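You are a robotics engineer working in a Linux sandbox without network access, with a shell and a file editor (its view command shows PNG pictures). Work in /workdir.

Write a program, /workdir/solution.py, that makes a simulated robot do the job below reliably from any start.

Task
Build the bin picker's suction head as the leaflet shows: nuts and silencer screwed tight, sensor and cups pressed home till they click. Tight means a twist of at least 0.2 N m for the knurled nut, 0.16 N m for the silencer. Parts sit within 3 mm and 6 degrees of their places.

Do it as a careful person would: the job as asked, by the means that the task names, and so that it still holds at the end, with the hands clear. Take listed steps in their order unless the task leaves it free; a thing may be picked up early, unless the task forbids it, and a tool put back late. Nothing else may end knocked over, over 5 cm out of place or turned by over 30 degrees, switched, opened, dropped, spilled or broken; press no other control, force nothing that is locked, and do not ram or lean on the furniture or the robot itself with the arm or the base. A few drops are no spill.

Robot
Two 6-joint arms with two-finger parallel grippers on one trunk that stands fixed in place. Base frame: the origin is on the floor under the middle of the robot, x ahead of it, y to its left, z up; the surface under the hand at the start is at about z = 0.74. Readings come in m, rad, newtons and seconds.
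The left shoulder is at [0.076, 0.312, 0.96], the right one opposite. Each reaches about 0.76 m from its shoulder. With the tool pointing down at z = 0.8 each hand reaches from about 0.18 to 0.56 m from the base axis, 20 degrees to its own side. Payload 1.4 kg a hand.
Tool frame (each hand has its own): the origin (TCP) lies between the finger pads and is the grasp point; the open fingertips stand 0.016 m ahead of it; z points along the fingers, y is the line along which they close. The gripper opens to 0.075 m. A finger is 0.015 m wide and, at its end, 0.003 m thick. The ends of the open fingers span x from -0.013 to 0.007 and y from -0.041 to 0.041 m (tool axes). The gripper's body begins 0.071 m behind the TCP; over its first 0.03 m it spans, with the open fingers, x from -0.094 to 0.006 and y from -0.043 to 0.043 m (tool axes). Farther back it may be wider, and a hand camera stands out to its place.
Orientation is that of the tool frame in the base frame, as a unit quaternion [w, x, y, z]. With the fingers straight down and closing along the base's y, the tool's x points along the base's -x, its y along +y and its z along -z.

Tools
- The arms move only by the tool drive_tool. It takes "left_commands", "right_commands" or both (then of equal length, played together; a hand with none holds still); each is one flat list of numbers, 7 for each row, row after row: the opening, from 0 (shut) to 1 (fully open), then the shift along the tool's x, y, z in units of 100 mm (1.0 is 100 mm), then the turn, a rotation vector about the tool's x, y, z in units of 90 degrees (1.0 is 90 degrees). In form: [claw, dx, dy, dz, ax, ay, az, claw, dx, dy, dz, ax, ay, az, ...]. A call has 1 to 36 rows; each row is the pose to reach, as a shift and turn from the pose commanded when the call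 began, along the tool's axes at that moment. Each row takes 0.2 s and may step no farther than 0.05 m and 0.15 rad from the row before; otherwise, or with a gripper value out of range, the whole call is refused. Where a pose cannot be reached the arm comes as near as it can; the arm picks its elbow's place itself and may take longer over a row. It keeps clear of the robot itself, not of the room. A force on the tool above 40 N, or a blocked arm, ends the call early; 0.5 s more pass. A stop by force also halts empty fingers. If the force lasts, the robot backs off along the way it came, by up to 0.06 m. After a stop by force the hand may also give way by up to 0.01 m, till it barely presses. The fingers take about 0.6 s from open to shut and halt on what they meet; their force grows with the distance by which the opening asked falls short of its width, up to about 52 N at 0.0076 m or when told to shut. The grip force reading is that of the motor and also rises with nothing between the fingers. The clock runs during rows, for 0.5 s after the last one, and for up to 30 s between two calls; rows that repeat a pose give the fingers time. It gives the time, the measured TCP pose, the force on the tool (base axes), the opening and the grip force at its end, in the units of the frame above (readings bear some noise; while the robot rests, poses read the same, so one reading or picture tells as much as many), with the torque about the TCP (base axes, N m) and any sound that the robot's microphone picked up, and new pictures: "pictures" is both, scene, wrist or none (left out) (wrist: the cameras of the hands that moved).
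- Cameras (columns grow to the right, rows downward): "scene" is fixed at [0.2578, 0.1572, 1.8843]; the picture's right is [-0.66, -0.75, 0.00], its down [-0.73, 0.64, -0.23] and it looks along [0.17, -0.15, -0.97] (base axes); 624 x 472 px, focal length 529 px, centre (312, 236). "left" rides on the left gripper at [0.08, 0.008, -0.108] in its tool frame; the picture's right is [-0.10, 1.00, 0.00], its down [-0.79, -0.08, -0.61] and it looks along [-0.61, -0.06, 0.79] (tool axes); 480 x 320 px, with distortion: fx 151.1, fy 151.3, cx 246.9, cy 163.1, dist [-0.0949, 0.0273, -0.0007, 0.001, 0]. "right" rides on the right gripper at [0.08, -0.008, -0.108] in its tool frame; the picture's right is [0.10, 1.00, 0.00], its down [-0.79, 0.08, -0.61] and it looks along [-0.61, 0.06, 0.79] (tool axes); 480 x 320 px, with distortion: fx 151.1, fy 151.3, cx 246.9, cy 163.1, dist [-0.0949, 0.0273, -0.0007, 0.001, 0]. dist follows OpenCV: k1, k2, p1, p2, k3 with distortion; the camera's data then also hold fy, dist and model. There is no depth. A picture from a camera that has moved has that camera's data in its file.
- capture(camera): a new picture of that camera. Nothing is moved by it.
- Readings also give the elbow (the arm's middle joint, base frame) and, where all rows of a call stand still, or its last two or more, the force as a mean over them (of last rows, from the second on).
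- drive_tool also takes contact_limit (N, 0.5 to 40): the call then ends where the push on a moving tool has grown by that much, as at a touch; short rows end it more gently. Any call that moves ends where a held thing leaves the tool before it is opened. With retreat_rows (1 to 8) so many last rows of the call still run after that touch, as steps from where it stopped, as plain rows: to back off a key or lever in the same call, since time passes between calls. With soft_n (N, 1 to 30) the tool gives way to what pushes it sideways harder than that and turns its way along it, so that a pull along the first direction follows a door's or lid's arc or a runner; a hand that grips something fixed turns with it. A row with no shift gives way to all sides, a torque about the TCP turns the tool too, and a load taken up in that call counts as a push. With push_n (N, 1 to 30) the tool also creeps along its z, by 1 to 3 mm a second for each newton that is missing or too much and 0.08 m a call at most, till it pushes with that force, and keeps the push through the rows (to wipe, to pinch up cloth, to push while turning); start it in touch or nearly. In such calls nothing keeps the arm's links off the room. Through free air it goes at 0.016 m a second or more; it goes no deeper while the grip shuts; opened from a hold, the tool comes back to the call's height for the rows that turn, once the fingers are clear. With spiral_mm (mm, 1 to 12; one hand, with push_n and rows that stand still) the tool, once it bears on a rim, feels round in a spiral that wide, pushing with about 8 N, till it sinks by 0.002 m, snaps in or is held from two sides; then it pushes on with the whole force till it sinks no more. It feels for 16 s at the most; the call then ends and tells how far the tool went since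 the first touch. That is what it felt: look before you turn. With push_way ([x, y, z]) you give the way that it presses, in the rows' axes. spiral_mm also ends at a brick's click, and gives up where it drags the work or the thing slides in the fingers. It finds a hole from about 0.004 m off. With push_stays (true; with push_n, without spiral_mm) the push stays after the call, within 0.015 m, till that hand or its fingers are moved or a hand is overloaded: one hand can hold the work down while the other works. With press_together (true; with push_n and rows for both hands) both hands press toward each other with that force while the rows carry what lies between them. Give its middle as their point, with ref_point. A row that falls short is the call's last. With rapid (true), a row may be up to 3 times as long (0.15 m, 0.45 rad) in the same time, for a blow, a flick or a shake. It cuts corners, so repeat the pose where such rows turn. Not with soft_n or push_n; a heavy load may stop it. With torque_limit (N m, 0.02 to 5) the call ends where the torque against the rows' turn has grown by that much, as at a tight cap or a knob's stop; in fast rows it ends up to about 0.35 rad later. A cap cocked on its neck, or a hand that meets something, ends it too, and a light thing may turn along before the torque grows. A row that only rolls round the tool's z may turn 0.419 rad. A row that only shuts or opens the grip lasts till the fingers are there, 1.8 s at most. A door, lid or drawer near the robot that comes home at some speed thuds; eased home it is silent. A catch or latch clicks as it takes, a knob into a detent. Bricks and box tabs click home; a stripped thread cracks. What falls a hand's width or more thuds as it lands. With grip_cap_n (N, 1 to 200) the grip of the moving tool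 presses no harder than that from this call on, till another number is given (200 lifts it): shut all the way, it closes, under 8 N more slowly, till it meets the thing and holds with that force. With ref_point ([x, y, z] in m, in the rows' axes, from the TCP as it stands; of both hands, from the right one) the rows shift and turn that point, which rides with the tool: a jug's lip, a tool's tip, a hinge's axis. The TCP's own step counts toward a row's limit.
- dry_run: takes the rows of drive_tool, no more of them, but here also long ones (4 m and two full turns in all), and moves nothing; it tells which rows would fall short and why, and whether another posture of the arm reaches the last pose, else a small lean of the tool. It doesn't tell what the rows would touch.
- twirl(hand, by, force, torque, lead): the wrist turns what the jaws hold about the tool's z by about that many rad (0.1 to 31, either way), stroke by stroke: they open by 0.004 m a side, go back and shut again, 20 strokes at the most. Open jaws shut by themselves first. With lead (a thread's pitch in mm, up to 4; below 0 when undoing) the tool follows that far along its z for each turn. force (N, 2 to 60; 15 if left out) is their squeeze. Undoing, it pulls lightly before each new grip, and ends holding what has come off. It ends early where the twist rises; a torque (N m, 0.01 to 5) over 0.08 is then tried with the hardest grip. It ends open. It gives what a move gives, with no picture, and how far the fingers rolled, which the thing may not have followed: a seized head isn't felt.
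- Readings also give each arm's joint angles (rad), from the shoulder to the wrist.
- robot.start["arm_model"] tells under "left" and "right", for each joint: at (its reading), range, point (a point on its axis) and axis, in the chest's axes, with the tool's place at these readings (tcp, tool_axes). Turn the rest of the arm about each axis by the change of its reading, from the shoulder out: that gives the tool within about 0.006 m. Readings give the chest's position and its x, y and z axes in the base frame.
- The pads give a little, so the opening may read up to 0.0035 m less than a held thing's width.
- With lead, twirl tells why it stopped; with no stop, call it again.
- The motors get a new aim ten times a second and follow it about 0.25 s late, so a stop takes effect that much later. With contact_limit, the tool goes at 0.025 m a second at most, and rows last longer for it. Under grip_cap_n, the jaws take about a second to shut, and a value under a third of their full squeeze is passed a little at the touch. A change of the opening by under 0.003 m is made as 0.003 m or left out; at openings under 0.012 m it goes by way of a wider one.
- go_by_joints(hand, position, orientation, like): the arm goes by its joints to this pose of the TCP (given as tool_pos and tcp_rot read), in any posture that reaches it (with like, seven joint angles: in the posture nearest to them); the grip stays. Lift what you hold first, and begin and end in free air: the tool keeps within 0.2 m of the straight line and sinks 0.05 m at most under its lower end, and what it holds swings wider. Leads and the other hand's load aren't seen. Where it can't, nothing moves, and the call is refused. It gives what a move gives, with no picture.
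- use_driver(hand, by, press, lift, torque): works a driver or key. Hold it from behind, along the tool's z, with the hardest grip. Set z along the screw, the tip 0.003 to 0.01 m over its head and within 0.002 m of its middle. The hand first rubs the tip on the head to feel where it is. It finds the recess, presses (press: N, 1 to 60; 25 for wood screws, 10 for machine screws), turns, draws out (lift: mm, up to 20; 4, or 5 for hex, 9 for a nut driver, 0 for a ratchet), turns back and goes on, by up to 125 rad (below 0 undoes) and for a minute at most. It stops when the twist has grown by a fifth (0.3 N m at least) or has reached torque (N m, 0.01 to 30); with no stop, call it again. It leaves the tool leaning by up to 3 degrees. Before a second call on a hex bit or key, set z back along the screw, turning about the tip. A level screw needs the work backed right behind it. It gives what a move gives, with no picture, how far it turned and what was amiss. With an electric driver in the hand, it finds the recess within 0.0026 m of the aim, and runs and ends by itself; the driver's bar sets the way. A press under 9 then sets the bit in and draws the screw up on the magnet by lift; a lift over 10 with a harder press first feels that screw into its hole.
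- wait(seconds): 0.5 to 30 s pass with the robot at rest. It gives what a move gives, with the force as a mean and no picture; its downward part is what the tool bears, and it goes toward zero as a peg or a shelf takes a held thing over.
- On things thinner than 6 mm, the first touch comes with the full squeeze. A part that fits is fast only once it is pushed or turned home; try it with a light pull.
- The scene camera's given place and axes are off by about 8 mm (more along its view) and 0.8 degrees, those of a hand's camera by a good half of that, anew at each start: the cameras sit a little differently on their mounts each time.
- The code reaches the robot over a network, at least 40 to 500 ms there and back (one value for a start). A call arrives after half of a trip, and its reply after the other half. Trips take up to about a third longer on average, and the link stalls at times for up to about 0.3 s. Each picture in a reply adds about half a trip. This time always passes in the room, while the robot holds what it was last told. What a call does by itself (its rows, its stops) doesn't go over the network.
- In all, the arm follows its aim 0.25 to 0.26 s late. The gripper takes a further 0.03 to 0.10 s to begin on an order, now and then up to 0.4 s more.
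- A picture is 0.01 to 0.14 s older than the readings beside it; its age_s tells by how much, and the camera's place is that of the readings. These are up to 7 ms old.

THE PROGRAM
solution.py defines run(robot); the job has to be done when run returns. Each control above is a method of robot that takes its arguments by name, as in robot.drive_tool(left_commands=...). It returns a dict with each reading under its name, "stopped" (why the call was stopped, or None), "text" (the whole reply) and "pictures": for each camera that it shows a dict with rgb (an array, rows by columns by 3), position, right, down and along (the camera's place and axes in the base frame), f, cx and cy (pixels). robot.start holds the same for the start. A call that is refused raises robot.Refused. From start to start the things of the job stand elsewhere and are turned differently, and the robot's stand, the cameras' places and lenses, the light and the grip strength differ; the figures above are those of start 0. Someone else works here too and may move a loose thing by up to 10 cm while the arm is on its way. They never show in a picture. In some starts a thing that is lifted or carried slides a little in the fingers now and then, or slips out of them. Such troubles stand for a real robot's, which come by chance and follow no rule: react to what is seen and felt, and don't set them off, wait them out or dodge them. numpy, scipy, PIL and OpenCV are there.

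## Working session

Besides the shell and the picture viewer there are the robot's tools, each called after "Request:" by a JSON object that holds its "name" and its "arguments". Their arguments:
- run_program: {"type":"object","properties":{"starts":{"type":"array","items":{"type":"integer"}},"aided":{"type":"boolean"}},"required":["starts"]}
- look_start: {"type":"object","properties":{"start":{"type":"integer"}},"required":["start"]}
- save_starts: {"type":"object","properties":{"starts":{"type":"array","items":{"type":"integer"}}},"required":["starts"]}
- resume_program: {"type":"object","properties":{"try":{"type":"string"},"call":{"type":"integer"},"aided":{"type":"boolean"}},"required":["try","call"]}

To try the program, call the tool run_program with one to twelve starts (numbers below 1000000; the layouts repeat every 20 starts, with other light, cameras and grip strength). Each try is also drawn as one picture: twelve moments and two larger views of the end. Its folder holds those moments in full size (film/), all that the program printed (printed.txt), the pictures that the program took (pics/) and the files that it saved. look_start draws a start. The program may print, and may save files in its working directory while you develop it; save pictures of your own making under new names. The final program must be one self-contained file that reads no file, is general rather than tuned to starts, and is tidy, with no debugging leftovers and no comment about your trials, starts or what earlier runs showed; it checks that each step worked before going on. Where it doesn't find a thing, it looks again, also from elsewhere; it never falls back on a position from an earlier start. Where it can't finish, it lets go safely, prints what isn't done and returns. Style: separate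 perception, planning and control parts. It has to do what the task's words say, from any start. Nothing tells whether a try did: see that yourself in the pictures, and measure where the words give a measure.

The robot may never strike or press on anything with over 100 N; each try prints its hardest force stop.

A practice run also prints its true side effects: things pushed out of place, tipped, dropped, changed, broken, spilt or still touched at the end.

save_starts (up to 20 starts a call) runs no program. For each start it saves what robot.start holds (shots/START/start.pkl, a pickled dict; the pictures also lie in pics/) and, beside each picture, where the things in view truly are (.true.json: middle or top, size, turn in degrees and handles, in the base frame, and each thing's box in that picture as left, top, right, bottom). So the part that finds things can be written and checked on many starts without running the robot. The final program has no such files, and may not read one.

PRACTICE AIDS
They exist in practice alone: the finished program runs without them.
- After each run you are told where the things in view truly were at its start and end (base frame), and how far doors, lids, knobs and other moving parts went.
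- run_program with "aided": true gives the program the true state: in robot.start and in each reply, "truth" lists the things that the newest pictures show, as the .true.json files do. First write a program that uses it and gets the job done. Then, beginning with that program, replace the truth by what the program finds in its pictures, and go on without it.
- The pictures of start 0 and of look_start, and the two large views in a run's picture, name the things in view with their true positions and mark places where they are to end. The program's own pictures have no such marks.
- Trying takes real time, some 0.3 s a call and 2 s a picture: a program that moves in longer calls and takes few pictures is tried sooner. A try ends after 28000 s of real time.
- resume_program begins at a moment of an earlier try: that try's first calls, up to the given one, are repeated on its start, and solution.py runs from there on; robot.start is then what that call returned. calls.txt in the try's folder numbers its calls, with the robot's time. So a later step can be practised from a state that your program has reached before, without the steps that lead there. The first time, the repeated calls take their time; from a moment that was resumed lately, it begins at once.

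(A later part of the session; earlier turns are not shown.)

```bash
cd /workdir && cp -r src src_v8 && ls runs | tail -15 && grep -n "" runs/053_start184/dev.txt | sed -n 1,200p | cut -c1-220 | awk 'NR>=60 && NR<=190'
```

```text
052_start175
052_start176
052_start177
053_start178
053_start179
053_start180
053_start181
053_start182
053_start183
053_start184
053_start185
053_start186
053_start187
053_start188
053_start189
60:[42] r settle q=0.94 sur=[-0.0 0.2 0.6]  w=16.8 F=[-3.5 -2.5 0.3] Mz=-0.02 off=[0.4 1.1 3.6] [0.2 -0.1 0.1] TRUE=[567  31 826] 0/-56 e-t=[-1.0 -0.3 0.6]
61:      load q=0.82 moved=[0.0 0.1 -0.0] [0.0 -0.0 -0.0] foot=[567.8 35.6 813.6] rv=[0.2 -0.2 34.1] e-t=[-1.0 -0.2 0.6]
62:[43] r settle q=0.98 sur=[-0.2 0.2 -0.0]  w=16.8 F=[-5.8 -3.4 -0.3] Mz=0.00 off=[0.2 0.4 0.6] [0.0 0.1 -0.1] TRUE=[566  30 823] 0/-56 e-t=[-0.3 -0.1 0.6]
63:      load q=0.78 moved=[0.0 0.0 -0.1] [-0.0 0.0 -0.0] foot=[567.5 34.8 810.5] rv=[0.1 0.1 34.0] e-t=[-0.3 -0.1 0.5]
64:[44] r enter q=0.95 sur=[0.3 0.2 0.3]  w=16.8 F=[0.9 2.3 0.7] Mz=0.00 off=[-0.6 -0.5 -7.7] [-0.4 0.5 0.0] TRUE=[565  29 807] 1/-56 e-t=[-0.3 -0.2 0.2]
65:      load q=1.00 moved=[0.0 -0.0 -0.1] [-0.0 0.0 -0.0] foot=[566.4 33.5 794.1] rv=[-0.3 0.7 34.0] e-t=[-0.2 -0.2 0.1]
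66:[45] r release q=0.94 sur=[-0.5 -0.3 -0.2] filter:0.89 w=26.9 F=[-1.3 -0.9 -1.0] Mz=0.04 off=[0.7 0.1 5.3] [0.0 -0.2 -0.4] TRUE=[566  30 801] 0/-56 e-t=[-0.5 -0.4 -0.1]
67:######## fit ('filter', -60) call 45 t=149 cpu=28 real=253
68:---- pick filter [481.0 -388.0 744.0] r c=1.1 ln=30 h=-12>[30]
69:[46] r move q=0.97 sur=[0.8 3.9 -1.2] filter:0.94 w=30.8 F=[-0.5 0.1 0.0] Mz=0.03 off=[-2.6 5.3 -1.7] [0.5 -0.1 -0.3] TRUE=[ 476 -391  757] 0/-93 e-t=[-0.5 -0.8 -0.2]
70:[47] r settle q=0.93 sur=[0.3 2.0 0.2] filter:0.91 w=30.8 F=[0.3 0.5 1.5] Mz=-0.03 off=[1.3 1.6 0.9] [0.2 0.3 -0.3] TRUE=[ 476 -391  757] 0/-93 e-t=[-0.5 -0.6 -0.1]
71:[48] r settle q=0.94 sur=[-0.3 0.1 -0.2] filter:0.91 w=30.8 F=[1.2 0.3 -0.7] Mz=-0.05 off=[1.8 0.6 0.9] [-0.0 0.1 0.2] TRUE=[ 476 -391  757] 0/-93 e-t=[-0.5 -0.4 0.1]
72:[49] r settle q=0.92 sur=[-0.0 -0.5 -0.7] filter:0.94 w=30.8 F=[2.9 -1.2 -1.2] Mz=0.00 off=[0.6 -0.1 -0.7] [0.2 -0.2 0.1] TRUE=[ 476 -391  757] 0/-93 e-t=[-0.6 -0.5 0.1]
73:[50] r pick q=0.94 sur=[-0.3 0.7 0.9] filter:0.90 w=16.8 F=[1.3 -0.4 0.1] Mz=-0.02 TRUE=[ 477 -391  757] 0/-93 e-t=[-1.5 -0.8 0.5]
74:[51] r move q=0.74 sur=[-0.0 0.9 0.4]  w=16.8 F=[-2.6 -1.2 0.5] Mz=-0.05 off=[-0.4 -0.0 -4.3] [-0.2 0.4 0.2] TRUE=[565 -11 833] 1/-51 e-t=[-0.1 0.4 -0.3]
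75:      load q=0.82 moved=[-0.0 0.1 0.5] [-0.0 0.0 -0.0] foot=[567.0 -5.8 820.2] rv=[-0.1 0.5 42.5] e-t=[-0.1 0.5 0.2]
76:[52] r settle q=0.76 sur=[0.1 0.1 -0.1]  w=16.8 F=[0.5 2.1 0.8] Mz=0.02 off=[1.0 1.1 2.4] [0.2 0.2 -0.1] TRUE=[566 -10 825] 0/-52 e-t=[0.5 0.6 0.4]
77:      load q=0.81 moved=[-0.0 0.0 -0.1] [-0.0 0.0 0.0] foot=[568.6 -4.5 812.3] rv=[0.2 0.1 42.2] e-t=[0.5 0.6 0.3]
78:[53] r settle q=0.82 sur=[-0.1 -0.0 -0.5]  w=16.8 F=[3.3 2.6 0.4] Mz=0.00 off=[0.9 0.1 -0.2] [0.0 -0.1 -0.1] TRUE=[566 -11 823] 1/-52 e-t=[0.4 0.6 -0.2]
79:      load q=0.79 moved=[-0.0 -0.0 -0.0] [-0.0 0.0 0.0] foot=[568.6 -5.6 809.8] rv=[-0.0 -0.1 42.2] e-t=[0.4 0.6 -0.2]
80:[54] r enter q=0.74 sur=[0.5 -0.0 0.6]  w=16.8 F=[0.0 0.2 -0.9] Mz=0.00 off=[0.0 -0.0 -3.9] [-0.1 0.0 0.0] TRUE=[565 -11 811] 1/-51 e-t=[0.5 0.4 0.1]
81:      load q=0.85 moved=[0.0 -0.0 0.1] [-0.0 0.0 0.0] foot=[567.7 -5.8 798.2] rv=[-0.1 0.1 42.3] e-t=[0.5 0.4 0.2]
82:[55] r release q=0.71 sur=[-0.1 0.2 -0.1] filter:0.93 w=26.6 F=[-0.5 -1.1 -0.3] Mz=0.03 off=[1.3 1.1 4.6] [0.1 -0.1 -0.0] TRUE=[566 -11 801] 0/-52 e-t=[-0.5 0.5 -0.1]
83:######## fit ('gasket', 0) call 55 t=176 cpu=30 real=295
84:---- pick gasket [584.6 -301.9 754.0] r c=1.2 ln=43 h=0>
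85:[56] r move q=0.95 sur=[1.0 0.6 -0.3] gasket:0.99 w=34.7 F=[-0.9 -0.5 0.9] Mz=0.03 off=[1.1 1.3 -2.0] [0.2 0.3 0.1] TRUE=[ 581 -305  756] 0/-90 e-t=[-0.7 -2.5 -0.1]
86:[57] r settle q=0.89 sur=[0.5 1.1 0.1] gasket:0.94 w=34.7 F=[-0.1 0.1 0.6] Mz=0.00 off=[-0.0 1.1 0.4] [0.1 -0.2 -0.3] TRUE=[ 581 -305  756] 0/-90 e-t=[-0.7 -2.6 0.2]
87:[58] r pick q=1.00 sur=[-0.1 -0.8 0.1] gasket:0.92 w=17.6 F=[0.8 0.1 0.7] Mz=0.02 TRUE=[ 581 -305  756] 0/-90 e-t=[-0.5 -2.6 0.2]
88:[59] r move q=0.71 sur=[-0.6 -0.2 2.0]  w=17.6 F=[-5.0 -4.4 -0.8] Mz=-0.03 off=[2.0 -0.6 7.3] [-0.0 -1.4 0.4] TRUE=[568  49 864] 1/-90 e-t=[-0.1 -0.1 -0.5]
89:      load q=0.92 moved=[-0.0 0.0 0.2] [-0.1 0.6 0.1] foot=[569.5 53.7 861.7] rv=[-0.1 -0.8 0.9] e-t=[-0.1 -0.1 -0.3]
90:[60] r settle q=0.73 sur=[-0.6 0.2 -0.1]  w=17.6 F=[-0.5 -0.8 0.7] Mz=0.03 off=[0.3 0.3 -1.0] [-0.2 -0.3 0.1] TRUE=[566  50 841] 1/-90 e-t=[-0.2 -0.2 0.0]
91:      load q=0.88 moved=[-0.0 -0.0 -0.0] [0.1 0.1 -0.0] foot=[567.5 54.5 839.0] rv=[-0.2 -0.2 0.5] e-t=[-0.2 -0.3 0.0]
92:[61] r enter q=0.78 sur=[0.3 -0.3 0.1]  w=17.6 F=[1.2 0.2 1.3] Mz=0.07 off=[-0.7 -0.8 -5.9] [-0.3 0.4 0.1] TRUE=[565  49 828] 0/-90 e-t=[-0.3 -0.3 0.1]
93:      load q=0.91 moved=[0.1 0.0 -0.0] [-0.0 -0.1 0.0] foot=[566.4 53.5 826.1] rv=[-0.4 0.3 0.6] e-t=[-0.2 -0.3 0.1]
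94:[62] r enter q=0.84 sur=[0.2 -0.6 0.2]  w=17.6 F=[0.5 0.1 1.3] Mz=0.07 off=[-0.5 -1.0 -3.6] [-0.2 0.1 0.0] TRUE=[565  49 822] 0/-90 e-t=[-0.0 -0.5 0.4]
95:      load q=0.89 moved=[-0.0 -0.0 0.0] [-0.0 -0.2 0.0] foot=[566.6 53.3 820.4] rv=[-0.2 -0.0 0.6] e-t=[-0.1 -0.5 0.4]
96:[63] r settle q=0.83 sur=[-0.2 0.2 -0.8]  w=17.6 F=[-4.4 -4.3 -1.7] Mz=0.03 off=[-0.1 0.3 -0.4] [-0.2 0.3 0.1] TRUE=[565  50 824] 0/-90 e-t=[0.3 -0.3 0.1]
97:      load q=0.87 moved=[-0.1 -0.0 -0.1] [0.0 -0.1 0.0] foot=[566.9 54.5 822.0] rv=[-0.2 0.1 0.6] e-t=[0.2 -0.3 0.0]
98:[64] r release q=0.92 sur=[-0.3 0.3 -0.0] gasket:0.94 w=31.6 F=[-1.0 -1.3 -1.5] Mz=-0.02 off=[0.0 0.6 2.2] [-0.0 -0.2 -0.1] TRUE=[566  49 806] 0/-90 e-t=[-0.7 0.4 0.3]
99:######## fit ('plate', 0) call 64 t=201 cpu=31 real=338
100:---- pick plate [579.8 409.9 754.0] l c=1.0 ln=40 h=0>
101:[65] r move w=31.6 F=[1.5 -1.4 0.8] Mz=0.01 off=[-2.4 2.5 -0.2] [0.2 -0.4 -0.0]
102:[66] l move q=0.93 sur=[-3.1 3.4 1.5] plate:0.84 w=65.2 F=[-1.0 -0.5 0.6] Mz=-0.01 off=[-3.9 2.0 -0.9] [0.2 -0.1 -0.1] TRUE=[581 405 769] 0/-90 e-t=[-0.4 -0.1 -0.0]
103:[67] l settle q=0.81 sur=[-0.2 0.9 0.0] plate:0.82 w=65.2 F=[-1.0 0.3 1.0] Mz=-0.02 off=[-2.3 1.2 -3.7] [-0.1 0.4 -0.2] TRUE=[581 405 769] 0/-90 e-t=[-0.4 -0.0 0.1]
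104:[68] l settle q=0.88 sur=[0.0 -0.4 -0.1] plate:0.81 w=65.2 F=[1.0 -0.7 -0.9] Mz=0.03 off=[0.2 0.9 -1.2] [-0.1 0.1 0.2] TRUE=[581 405 769] 0/-90 e-t=[-0.4 0.1 0.2]
105:[69] l pick q=0.88 sur=[-0.1 0.2 0.1] plate:0.79 w=47.9 F=[1.1 0.8 0.1] Mz=-0.05 TRUE=[580 405 769] 0/-90 e-t=[-0.1 0.2 0.1]
106:[70] l move q=0.81 sur=[-3.0 0.1 -1.7]  w=47.9 F=[-3.7 1.4 -2.5] Mz=-0.02 off=[-7.9 1.1 -1.0] [0.0 0.9 -0.5] TRUE=[559  51 868] 2/-90 e-t=[-1.7 -0.4 -0.0]
107:      load q=0.65 moved=[0.3 0.1 0.1] [0.2 -0.5 0.1] foot=[558.9 55.4 853.1] rv=[0.3 0.4 0.0] e-t=[-1.6 -0.4 0.1]
108:[71] l settle q=0.82 sur=[0.7 1.1 -0.6]  w=47.9 F=[3.3 -1.6 -2.9] Mz=-0.05 off=[-0.6 0.0 -3.8] [0.2 0.5 0.1] TRUE=[565  49 851] 1/-90 e-t=[-0.3 0.6 0.2]
109:      load q=0.71 moved=[-0.2 0.1 -0.0] [0.1 0.4 0.0] foot=[566.0 54.5 836.1] rv=[0.2 0.9 0.5] e-t=[-0.4 0.7 0.1]
110:[72] l enter q=0.90 sur=[0.9 -0.3 0.3]  w=47.9 F=[-0.3 0.4 -2.7] Mz=-0.05 off=[-0.5 0.9 -5.4] [0.6 0.9 0.1] TRUE=[565  51 842] 1/-90 e-t=[-0.3 -0.4 -0.4]
111:      load q=0.74 moved=[-0.2 0.0 0.0] [-0.0 0.1 -0.0] foot=[565.9 55.6 826.6] rv=[0.5 1.0 0.5] e-t=[-0.5 -0.3 -0.4]
112:[73] l enter q=0.87 sur=[0.1 -0.1 0.2]  w=47.9 F=[1.2 0.2 -3.0] Mz=-0.07 off=[-1.1 0.8 -5.0] [0.4 0.5 0.0] TRUE=[565  51 834] 1/-90 e-t=[-0.8 -0.5 0.0]
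113:      load q=0.78 moved=[-0.0 -0.0 0.0] [-0.0 -0.1 -0.0] foot=[565.7 55.3 819.0] rv=[0.4 0.4 0.5] e-t=[-0.8 -0.6 0.0]
114:[74] l settle q=0.89 sur=[-0.3 0.0 -0.0]  w=47.9 F=[-0.2 0.5 -1.3] Mz=-0.05 off=[-0.8 1.0 0.6] [0.1 0.1 0.2] TRUE=[565  51 823] 1/-90 e-t=[-0.3 -0.4 0.6]
115:      load q=0.73 moved=[0.1 0.0 0.1] [-0.1 -0.1 -0.0] foot=[566.4 55.4 808.7] rv=[0.0 0.0 0.6] e-t=[-0.2 -0.4 0.7]
116:[75] l release q=0.81 sur=[0.5 -0.9 0.4] plate:0.69 w=61.9 F=[1.9 -1.2 0.1] Mz=0.00 off=[2.6 -1.2 2.2] [-0.1 -0.6 0.2] TRUE=[565  51 823] 0/-90 e-t=[-0.2 -1.0 0.2]
117:######## fit ('nut', 104) call 75 t=232 cpu=34 real=388
118:---- pick nut [431.0 190.0 740.0] l c=4.2 ln=36 h=-16>[34, -66]
119:[76] l move q=0.92 sur=[-1.8 -2.3 1.0] nut:0.06 w=40.9 F=[-0.1 -0.5 1.2] Mz=0.03 off=[-1.6 -2.8 0.7] [-0.1 0.7 0.4] TRUE=[486 188 748] 0/-109 e-t=[-55.5 -1.6 -0.4]
120:[76] l move q=0.92 sur=[0.0 0.1 0.1] nut:0.06 w=40.9 F=[-0.1 -0.5 1.2] Mz=0.03 off=[-1.6 -2.7 0.8] [-0.1 0.8 0.3] TRUE=[486 188 748] 0/-109 e-t=[-55.5 -1.6 -0.4]
121:!!!! [76] Trying again, as the nut is not where it was.
122:######## recover (array([431.0, 190.0, 740.0]),) call 76 t=237 cpu=35 real=395
123:[77] l move q=0.91 sur=[1.1 -2.6 1.6]  w=75.0 F=[-0.9 -0.1 0.3] Mz=0.03 off=[1.8 -3.3 1.0] [0.0 0.1 0.3]
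124:[78] l move q=0.96 sur=[1.6 -0.3 0.8]  w=75.0 F=[-1.9 0.6 -1.6] Mz=-0.02 off=[2.2 1.7 1.9] [-0.1 0.5 -0.1]
125:######## fit ('nut', 104) call 78 t=243 cpu=38 real=406
126:---- pick nut [524.8 193.2 740.0] l c=4.4 ln=36 h=-3>[34, -66]
127:[79] l move q=0.95 sur=[-0.0 -1.4 -1.1] nut:0.57 w=40.9 F=[-0.7 0.8 2.4] Mz=0.06 off=[0.8 -2.8 -1.5] [-0.4 0.4 -0.1] TRUE=[526 189 748] 0/-109 e-t=[-2.0 -0.3 -0.6]
128:[80] l settle q=0.95 sur=[-0.5 -0.3 -0.0] nut:0.61 w=40.9 F=[-10.9 0.2 13.6] Mz=0.27 off=[0.5 -2.3 23.0] [0.2 -0.8 0.2] TRUE=[526 189 748] 0/-109 e-t=[-2.0 -0.3 -0.5]
129:[81] l settle w=40.9 F=[0.7 -0.2 -0.3] Mz=0.00 off=[-3.7 -2.6 16.1] [1.0 0.7 0.5] STOP stopped in row 2 (left hand): the force on the tool passed its limit at 40 N (the readings are from after the stop); the commande
130:      TEXT ['stopped in row 2 (left hand): the force on the tool passed its limit at 40 N (the readings are from after the stop); the commanded pose is now the measured one']
131:!!!! [81] Trying again, as the left arm was stopped: stopped in row 2 (left hand): the force on the tool passed its limit at 40 N (the readings are from after the stop); the commanded pose is now the measured one.
132:######## recover (None,) call 81 t=254 cpu=40 real=421
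133:######## fit ('nut', 104) call 81 t=254 cpu=40 real=421
134:---- pick nut [524.5 193.1 740.0] l c=5.4 ln=45 h=-13>[34, -66]
135:[82] l move q=1.00 sur=[-0.1 0.5 0.4] nut:0.68 w=40.9 F=[-10.4 1.3 11.8] Mz=0.15 off=[3.5 -0.0 25.6] [-0.2 -0.9 -0.2] TRUE=[526 189 748] 0/-109 e-t=[-2.0 -0.1 -0.5]
136:[83] l settle w=40.9 F=[-4.6 0.9 2.0] Mz=0.09 off=[-2.4 2.2 51.7] [1.2 -0.4 1.1] STOP stopped in row 6 (left hand): the force on the tool passed its limit at 43 N (the readings are from after the stop); the commanded
137:      TEXT ['stopped in row 6 (left hand): the force on the tool passed its limit at 43 N (the readings are from after the stop); the commanded pose is now the measured one']
138:!!!! [83] Trying again, as the left arm was stopped: stopped in row 6 (left hand): the force on the tool passed its limit at 43 N (the readings are from after the stop); the commanded pose is now the measured one.
139:######## recover (None,) call 83 t=260 cpu=41 real=429
140:######## fit ('nut', 104) call 83 t=260 cpu=41 real=429
141:---- pick nut [524.5 193.4 740.0] l c=5.7 ln=48 h=7>[34, -66]
142:[84] l move q=1.00 sur=[-0.5 -0.4 0.7] nut:0.59 w=40.3 F=[-18.9 4.0 19.5] Mz=-0.32 off=[6.3 -0.9 44.9] [-0.4 -3.2 -0.1] TRUE=[526 189 748] 0/-109 e-t=[-2.0 -0.7 -0.6]
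143:[85] l settle w=40.9 F=[-0.4 -1.3 1.0] Mz=0.00 off=[1.1 1.0 73.4] [1.0 -2.6 0.0] STOP stopped in row 4 (left hand): the force on the tool passed its limit at 43 N (the readings are from after the stop); the commanded
144:      TEXT ['stopped in row 4 (left hand): the force on the tool passed its limit at 43 N (the readings are from after the stop); the commanded pose is now the measured one']
145:!!!! [85] Trying again, as the left arm was stopped: stopped in row 4 (left hand): the force on the tool passed its limit at 43 N (the readings are from after the stop); the commanded pose is now the measured one.
146:######## recover (None,) call 85 t=266 cpu=43 real=440
147:######## fit ('nut', 104) call 85 t=266 cpu=43 real=440
148:---- pick nut [524.5 192.8 740.0] l c=5.7 ln=48 h=7>[34, -66]
149:[86] l move w=40.9 F=[-0.1 -0.2 1.4] Mz=-0.03 off=[4.4 -3.5 44.7] [-0.8 -0.5 -0.1] STOP stopped in row 10 (left hand): the force on the tool passed its limit at 40 N (the readings are from after the stop); the comman
150:      TEXT ['stopped in row 10 (left hand): the force on the tool passed its limit at 40 N (the readings are from after the stop); the commanded pose is now the measured one']
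151:!!!! [86] Trying again, as the left arm was stopped: stopped in row 10 (left hand): the force on the tool passed its limit at 40 N (the readings are from after the stop); the commanded pose is now the measured one.
152:######## recover (None,) call 86 t=270 cpu=44 real=447
153:######## fit ('nut', 104) call 86 t=270 cpu=44 real=447
154:---- pick nut [524.5 192.8 740.0] l c=5.7 ln=48 h=7>[34, -66]
155:[87] l move q=1.00 sur=[1.1 0.3 -0.4] nut:0.56 w=40.9 F=[-2.4 0.4 0.4] Mz=0.05 off=[-0.3 -0.3 4.6] [-0.1 0.3 -0.1] TRUE=[526 189 748] 0/-109 e-t=[-2.1 -1.1 -0.8]
156:[88] l settle q=0.97 sur=[0.3 0.3 0.1] nut:0.50 w=40.9 F=[-1.0 0.0 0.5] Mz=0.02 off=[1.6 -0.0 3.5] [0.1 0.1 0.1] TRUE=[526 189 748] 0/-109 e-t=[-2.0 -1.2 0.2]
157:[89] l settle q=0.96 sur=[0.2 0.4 0.1] nut:0.44 w=40.9 F=[0.9 -0.1 0.3] Mz=0.00 off=[1.2 0.4 1.7] [-0.0 -0.1 -0.0] TRUE=[526 189 748] 0/-109 e-t=[-1.9 -1.2 -0.1]
158:[90] l pick q=0.97 sur=[-0.1 0.2 0.1] nut:0.64 w=26.3 F=[1.3 -0.3 0.4] Mz=-0.02 TRUE=[526 189 748] 0/-109 e-t=[-1.8 -1.0 0.2]
159:[91] l move q=0.73 sur=[-0.2 -2.0 0.2]  w=26.3 F=[-1.5 0.4 -0.5] Mz=0.02 off=[-2.6 -2.3 0.6] [0.3 0.3 0.3] TRUE=[564 152 862] 0/-131 e-t=[-1.2 -0.6 0.2]
160:      load q=0.56 moved=[-0.0 0.0 0.2] [0.0 0.0 -0.0] foot=[563.5 156.2 854.7] rv=[0.3 0.4 -22.5] e-t=[-1.2 -0.6 0.3]
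161:[92] l settle q=0.78 sur=[0.2 -0.3 0.3]  w=26.3 F=[-0.9 -0.1 0.3] Mz=0.04 off=[-2.2 0.7 -1.3] [0.1 -0.1 -0.1] TRUE=[565 155 846] 0/-132 e-t=[-1.6 -0.7 0.4]
162:      load q=0.53 moved=[-0.0 -0.0 0.4] [-0.0 -0.0 0.0] foot=[564.1 159.1 839.1] rv=[0.1 -0.1 -22.9] e-t=[-1.7 -0.7 0.8]
163:[93] l settle q=0.80 sur=[0.1 0.3 -0.4]  w=26.3 F=[-1.2 0.2 -0.8] Mz=0.02 off=[-0.7 0.2 0.5] [-0.1 -0.1 0.2] TRUE=[566 154 848] 0/-131 e-t=[-1.2 -0.3 0.2]
164:      load q=0.49 moved=[-0.0 -0.0 -0.4] [0.0 0.0 0.0] foot=[565.6 158.5 840.2] rv=[-0.1 -0.1 -22.6] e-t=[-1.2 -0.3 -0.2]
165:[94] l enter q=0.79 sur=[0.0 -0.6 0.9]  w=26.3 F=[-6.9 1.7 2.9] Mz=0.03 off=[1.4 -0.9 2.5] [-0.1 -0.9 -0.1] TRUE=[569 153 842] 1/-132 e-t=[-1.9 -0.4 0.2]
166:      load q=0.47 moved=[0.0 0.0 0.2] [-0.0 -0.0 -0.0] foot=[568.0 157.4 834.8] rv=[0.0 -0.9 -22.9] e-t=[-1.9 -0.4 0.4]
167:[95] l enter w=26.3 F=[6.9 -1.9 -2.4] Mz=0.00 off=[-0.8 -0.8 3.4] [-0.0 0.1 -0.1]
168:[96] l settle q=0.80 sur=[0.2 0.5 -0.6]  w=26.3 F=[-2.3 0.3 0.5] Mz=0.01 off=[-0.5 3.3 -1.2] [-0.2 0.3 -0.2] TRUE=[566 157 846] 0/-131 e-t=[-1.1 -0.3 0.4]
169:      load q=0.49 moved=[0.0 0.0 0.1] [-0.0 -0.0 0.0] foot=[565.7 161.5 838.8] rv=[-0.2 0.2 -23.0] e-t=[-1.0 -0.3 0.4]
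170:[97] l settle q=0.79 sur=[0.1 1.1 0.0]  w=26.3 F=[1.4 0.3 -1.1] Mz=-0.05 off=[1.0 1.6 1.7] [0.0 -0.0 0.0] TRUE=[568 155 849] 0/-131 e-t=[-1.5 0.1 0.3]
171:      load q=0.51 moved=[-0.0 -0.0 -0.3] [0.0 0.0 0.0] foot=[567.2 159.9 841.4] rv=[0.0 -0.0 -22.8] e-t=[-1.5 0.1 0.0]
172:[98] l settle q=0.80 sur=[0.1 0.3 0.0]  w=26.3 F=[1.0 1.3 0.3] Mz=-0.02 off=[-0.0 1.0 -0.4] [-0.1 -0.3 -0.1] TRUE=[567 155 847] 0/-131 e-t=[-1.4 -0.6 0.3]
173:      load q=0.47 moved=[0.0 0.0 0.0] [-0.0 -0.0 0.0] foot=[566.4 159.2 839.7] rv=[0.0 -0.3 -22.9] e-t=[-1.4 -0.6 0.3]
174:[99] l enter q=0.86 sur=[-0.1 -1.0 0.3]  w=26.3 F=[0.2 -0.8 4.4] Mz=0.04 off=[-1.1 -0.0 -0.2] [0.1 -0.0 -0.0] TRUE=[566 154 839] 0/-131 e-t=[-1.6 -0.5 0.5]
175:      load q=0.47 moved=[0.0 0.0 0.1] [0.0 0.0 0.0] foot=[565.2 158.3 831.9] rv=[0.1 0.0 -22.8] e-t=[-1.6 -0.5 0.6]
176:[100] l start_thread q=0.60 sur=[-0.3 -2.6 0.6]  w=26.3 F=[-3.9 -0.4 2.3] Mz=0.00 off=[0.4 -0.6 -0.5] [0.2 0.2 1.0] TRUE=[566 154 839] 0/-180 e-t=[-0.3 -0.4 0.1]
177:[101] l go_back q=0.91 sur=[0.5 2.4 -0.9] nut:0.39 w=39.2 F=[-3.6 2.6 0.1] Mz=-0.02 off=[0.6 1.8 2.3] [-0.3 -0.8 0.1] TRUE=[566 154 839] 0/-180 e-t=[-0.5 -0.5 0.1]
178:[102] l screw_down w=26.3 F=[-5.6 -0.3 2.0] Mz=0.09 off=[1.8 -0.9 1.2] [-0.2 -0.0 0.8]
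179:[103] l go_back w=39.5 F=[-3.3 2.6 0.1] Mz=-0.04 off=[0.7 -0.3 2.1] [0.2 -0.3 -0.1]
180:[104] l screw_down w=26.0 F=[-4.8 -0.1 2.2] Mz=0.03 off=[1.4 0.0 1.8] [-0.1 0.1 0.3]
181:[105] l go_back w=38.9 F=[-1.8 1.6 0.4] Mz=-0.05 off=[1.6 -1.3 4.0] [0.2 -0.2 -0.2]
182:[106] l screw_down w=26.3 F=[-3.3 -0.4 2.5] Mz=0.05 off=[1.2 -0.7 2.6] [-0.3 -0.2 0.5]
183:[107] l go_back w=39.2 F=[-4.3 3.2 0.4] Mz=0.00 off=[-0.9 -0.2 2.0] [0.1 -0.1 -0.2]
184:[108] l screw_down w=26.6 F=[-7.5 -0.1 2.1] Mz=0.09 off=[0.8 0.1 1.2] [-0.1 0.2 0.5]
185:[109] l go_back q=0.92 sur=[-0.3 -0.1 0.1] nut:0.40 w=39.5 F=[-3.0 2.5 0.5] Mz=0.01 off=[0.2 -0.9 2.9] [0.0 -0.3 0.1] TRUE=[566 154 838] 0/143 e-t=[-0.5 -0.5 -0.3]
186:[110] l screw_down w=26.0 F=[-5.5 0.0 2.3] Mz=0.12 off=[1.2 -0.1 2.4] [-0.1 -0.2 0.3]
187:[111] l go_back w=39.2 F=[-5.2 4.1 0.2] Mz=-0.02 off=[0.3 -0.7 1.0] [0.1 -0.1 -0.2]
188:[112] l screw_down w=26.0 F=[-5.5 -0.8 0.2] Mz=0.02 off=[1.1 -0.1 1.1] [0.0 -0.0 0.2]
189:[113] l go_back w=39.2 F=[-5.7 3.9 0.8] Mz=-0.03 off=[1.2 -0.5 2.8] [0.1 -0.2 0.1]
190:[114] l screw_down w=26.6 F=[-1.6 -0.9 0.4] Mz=0.05 off=[1.8 -0.2 2.4] [-0.0 -0.2 0.8]
```

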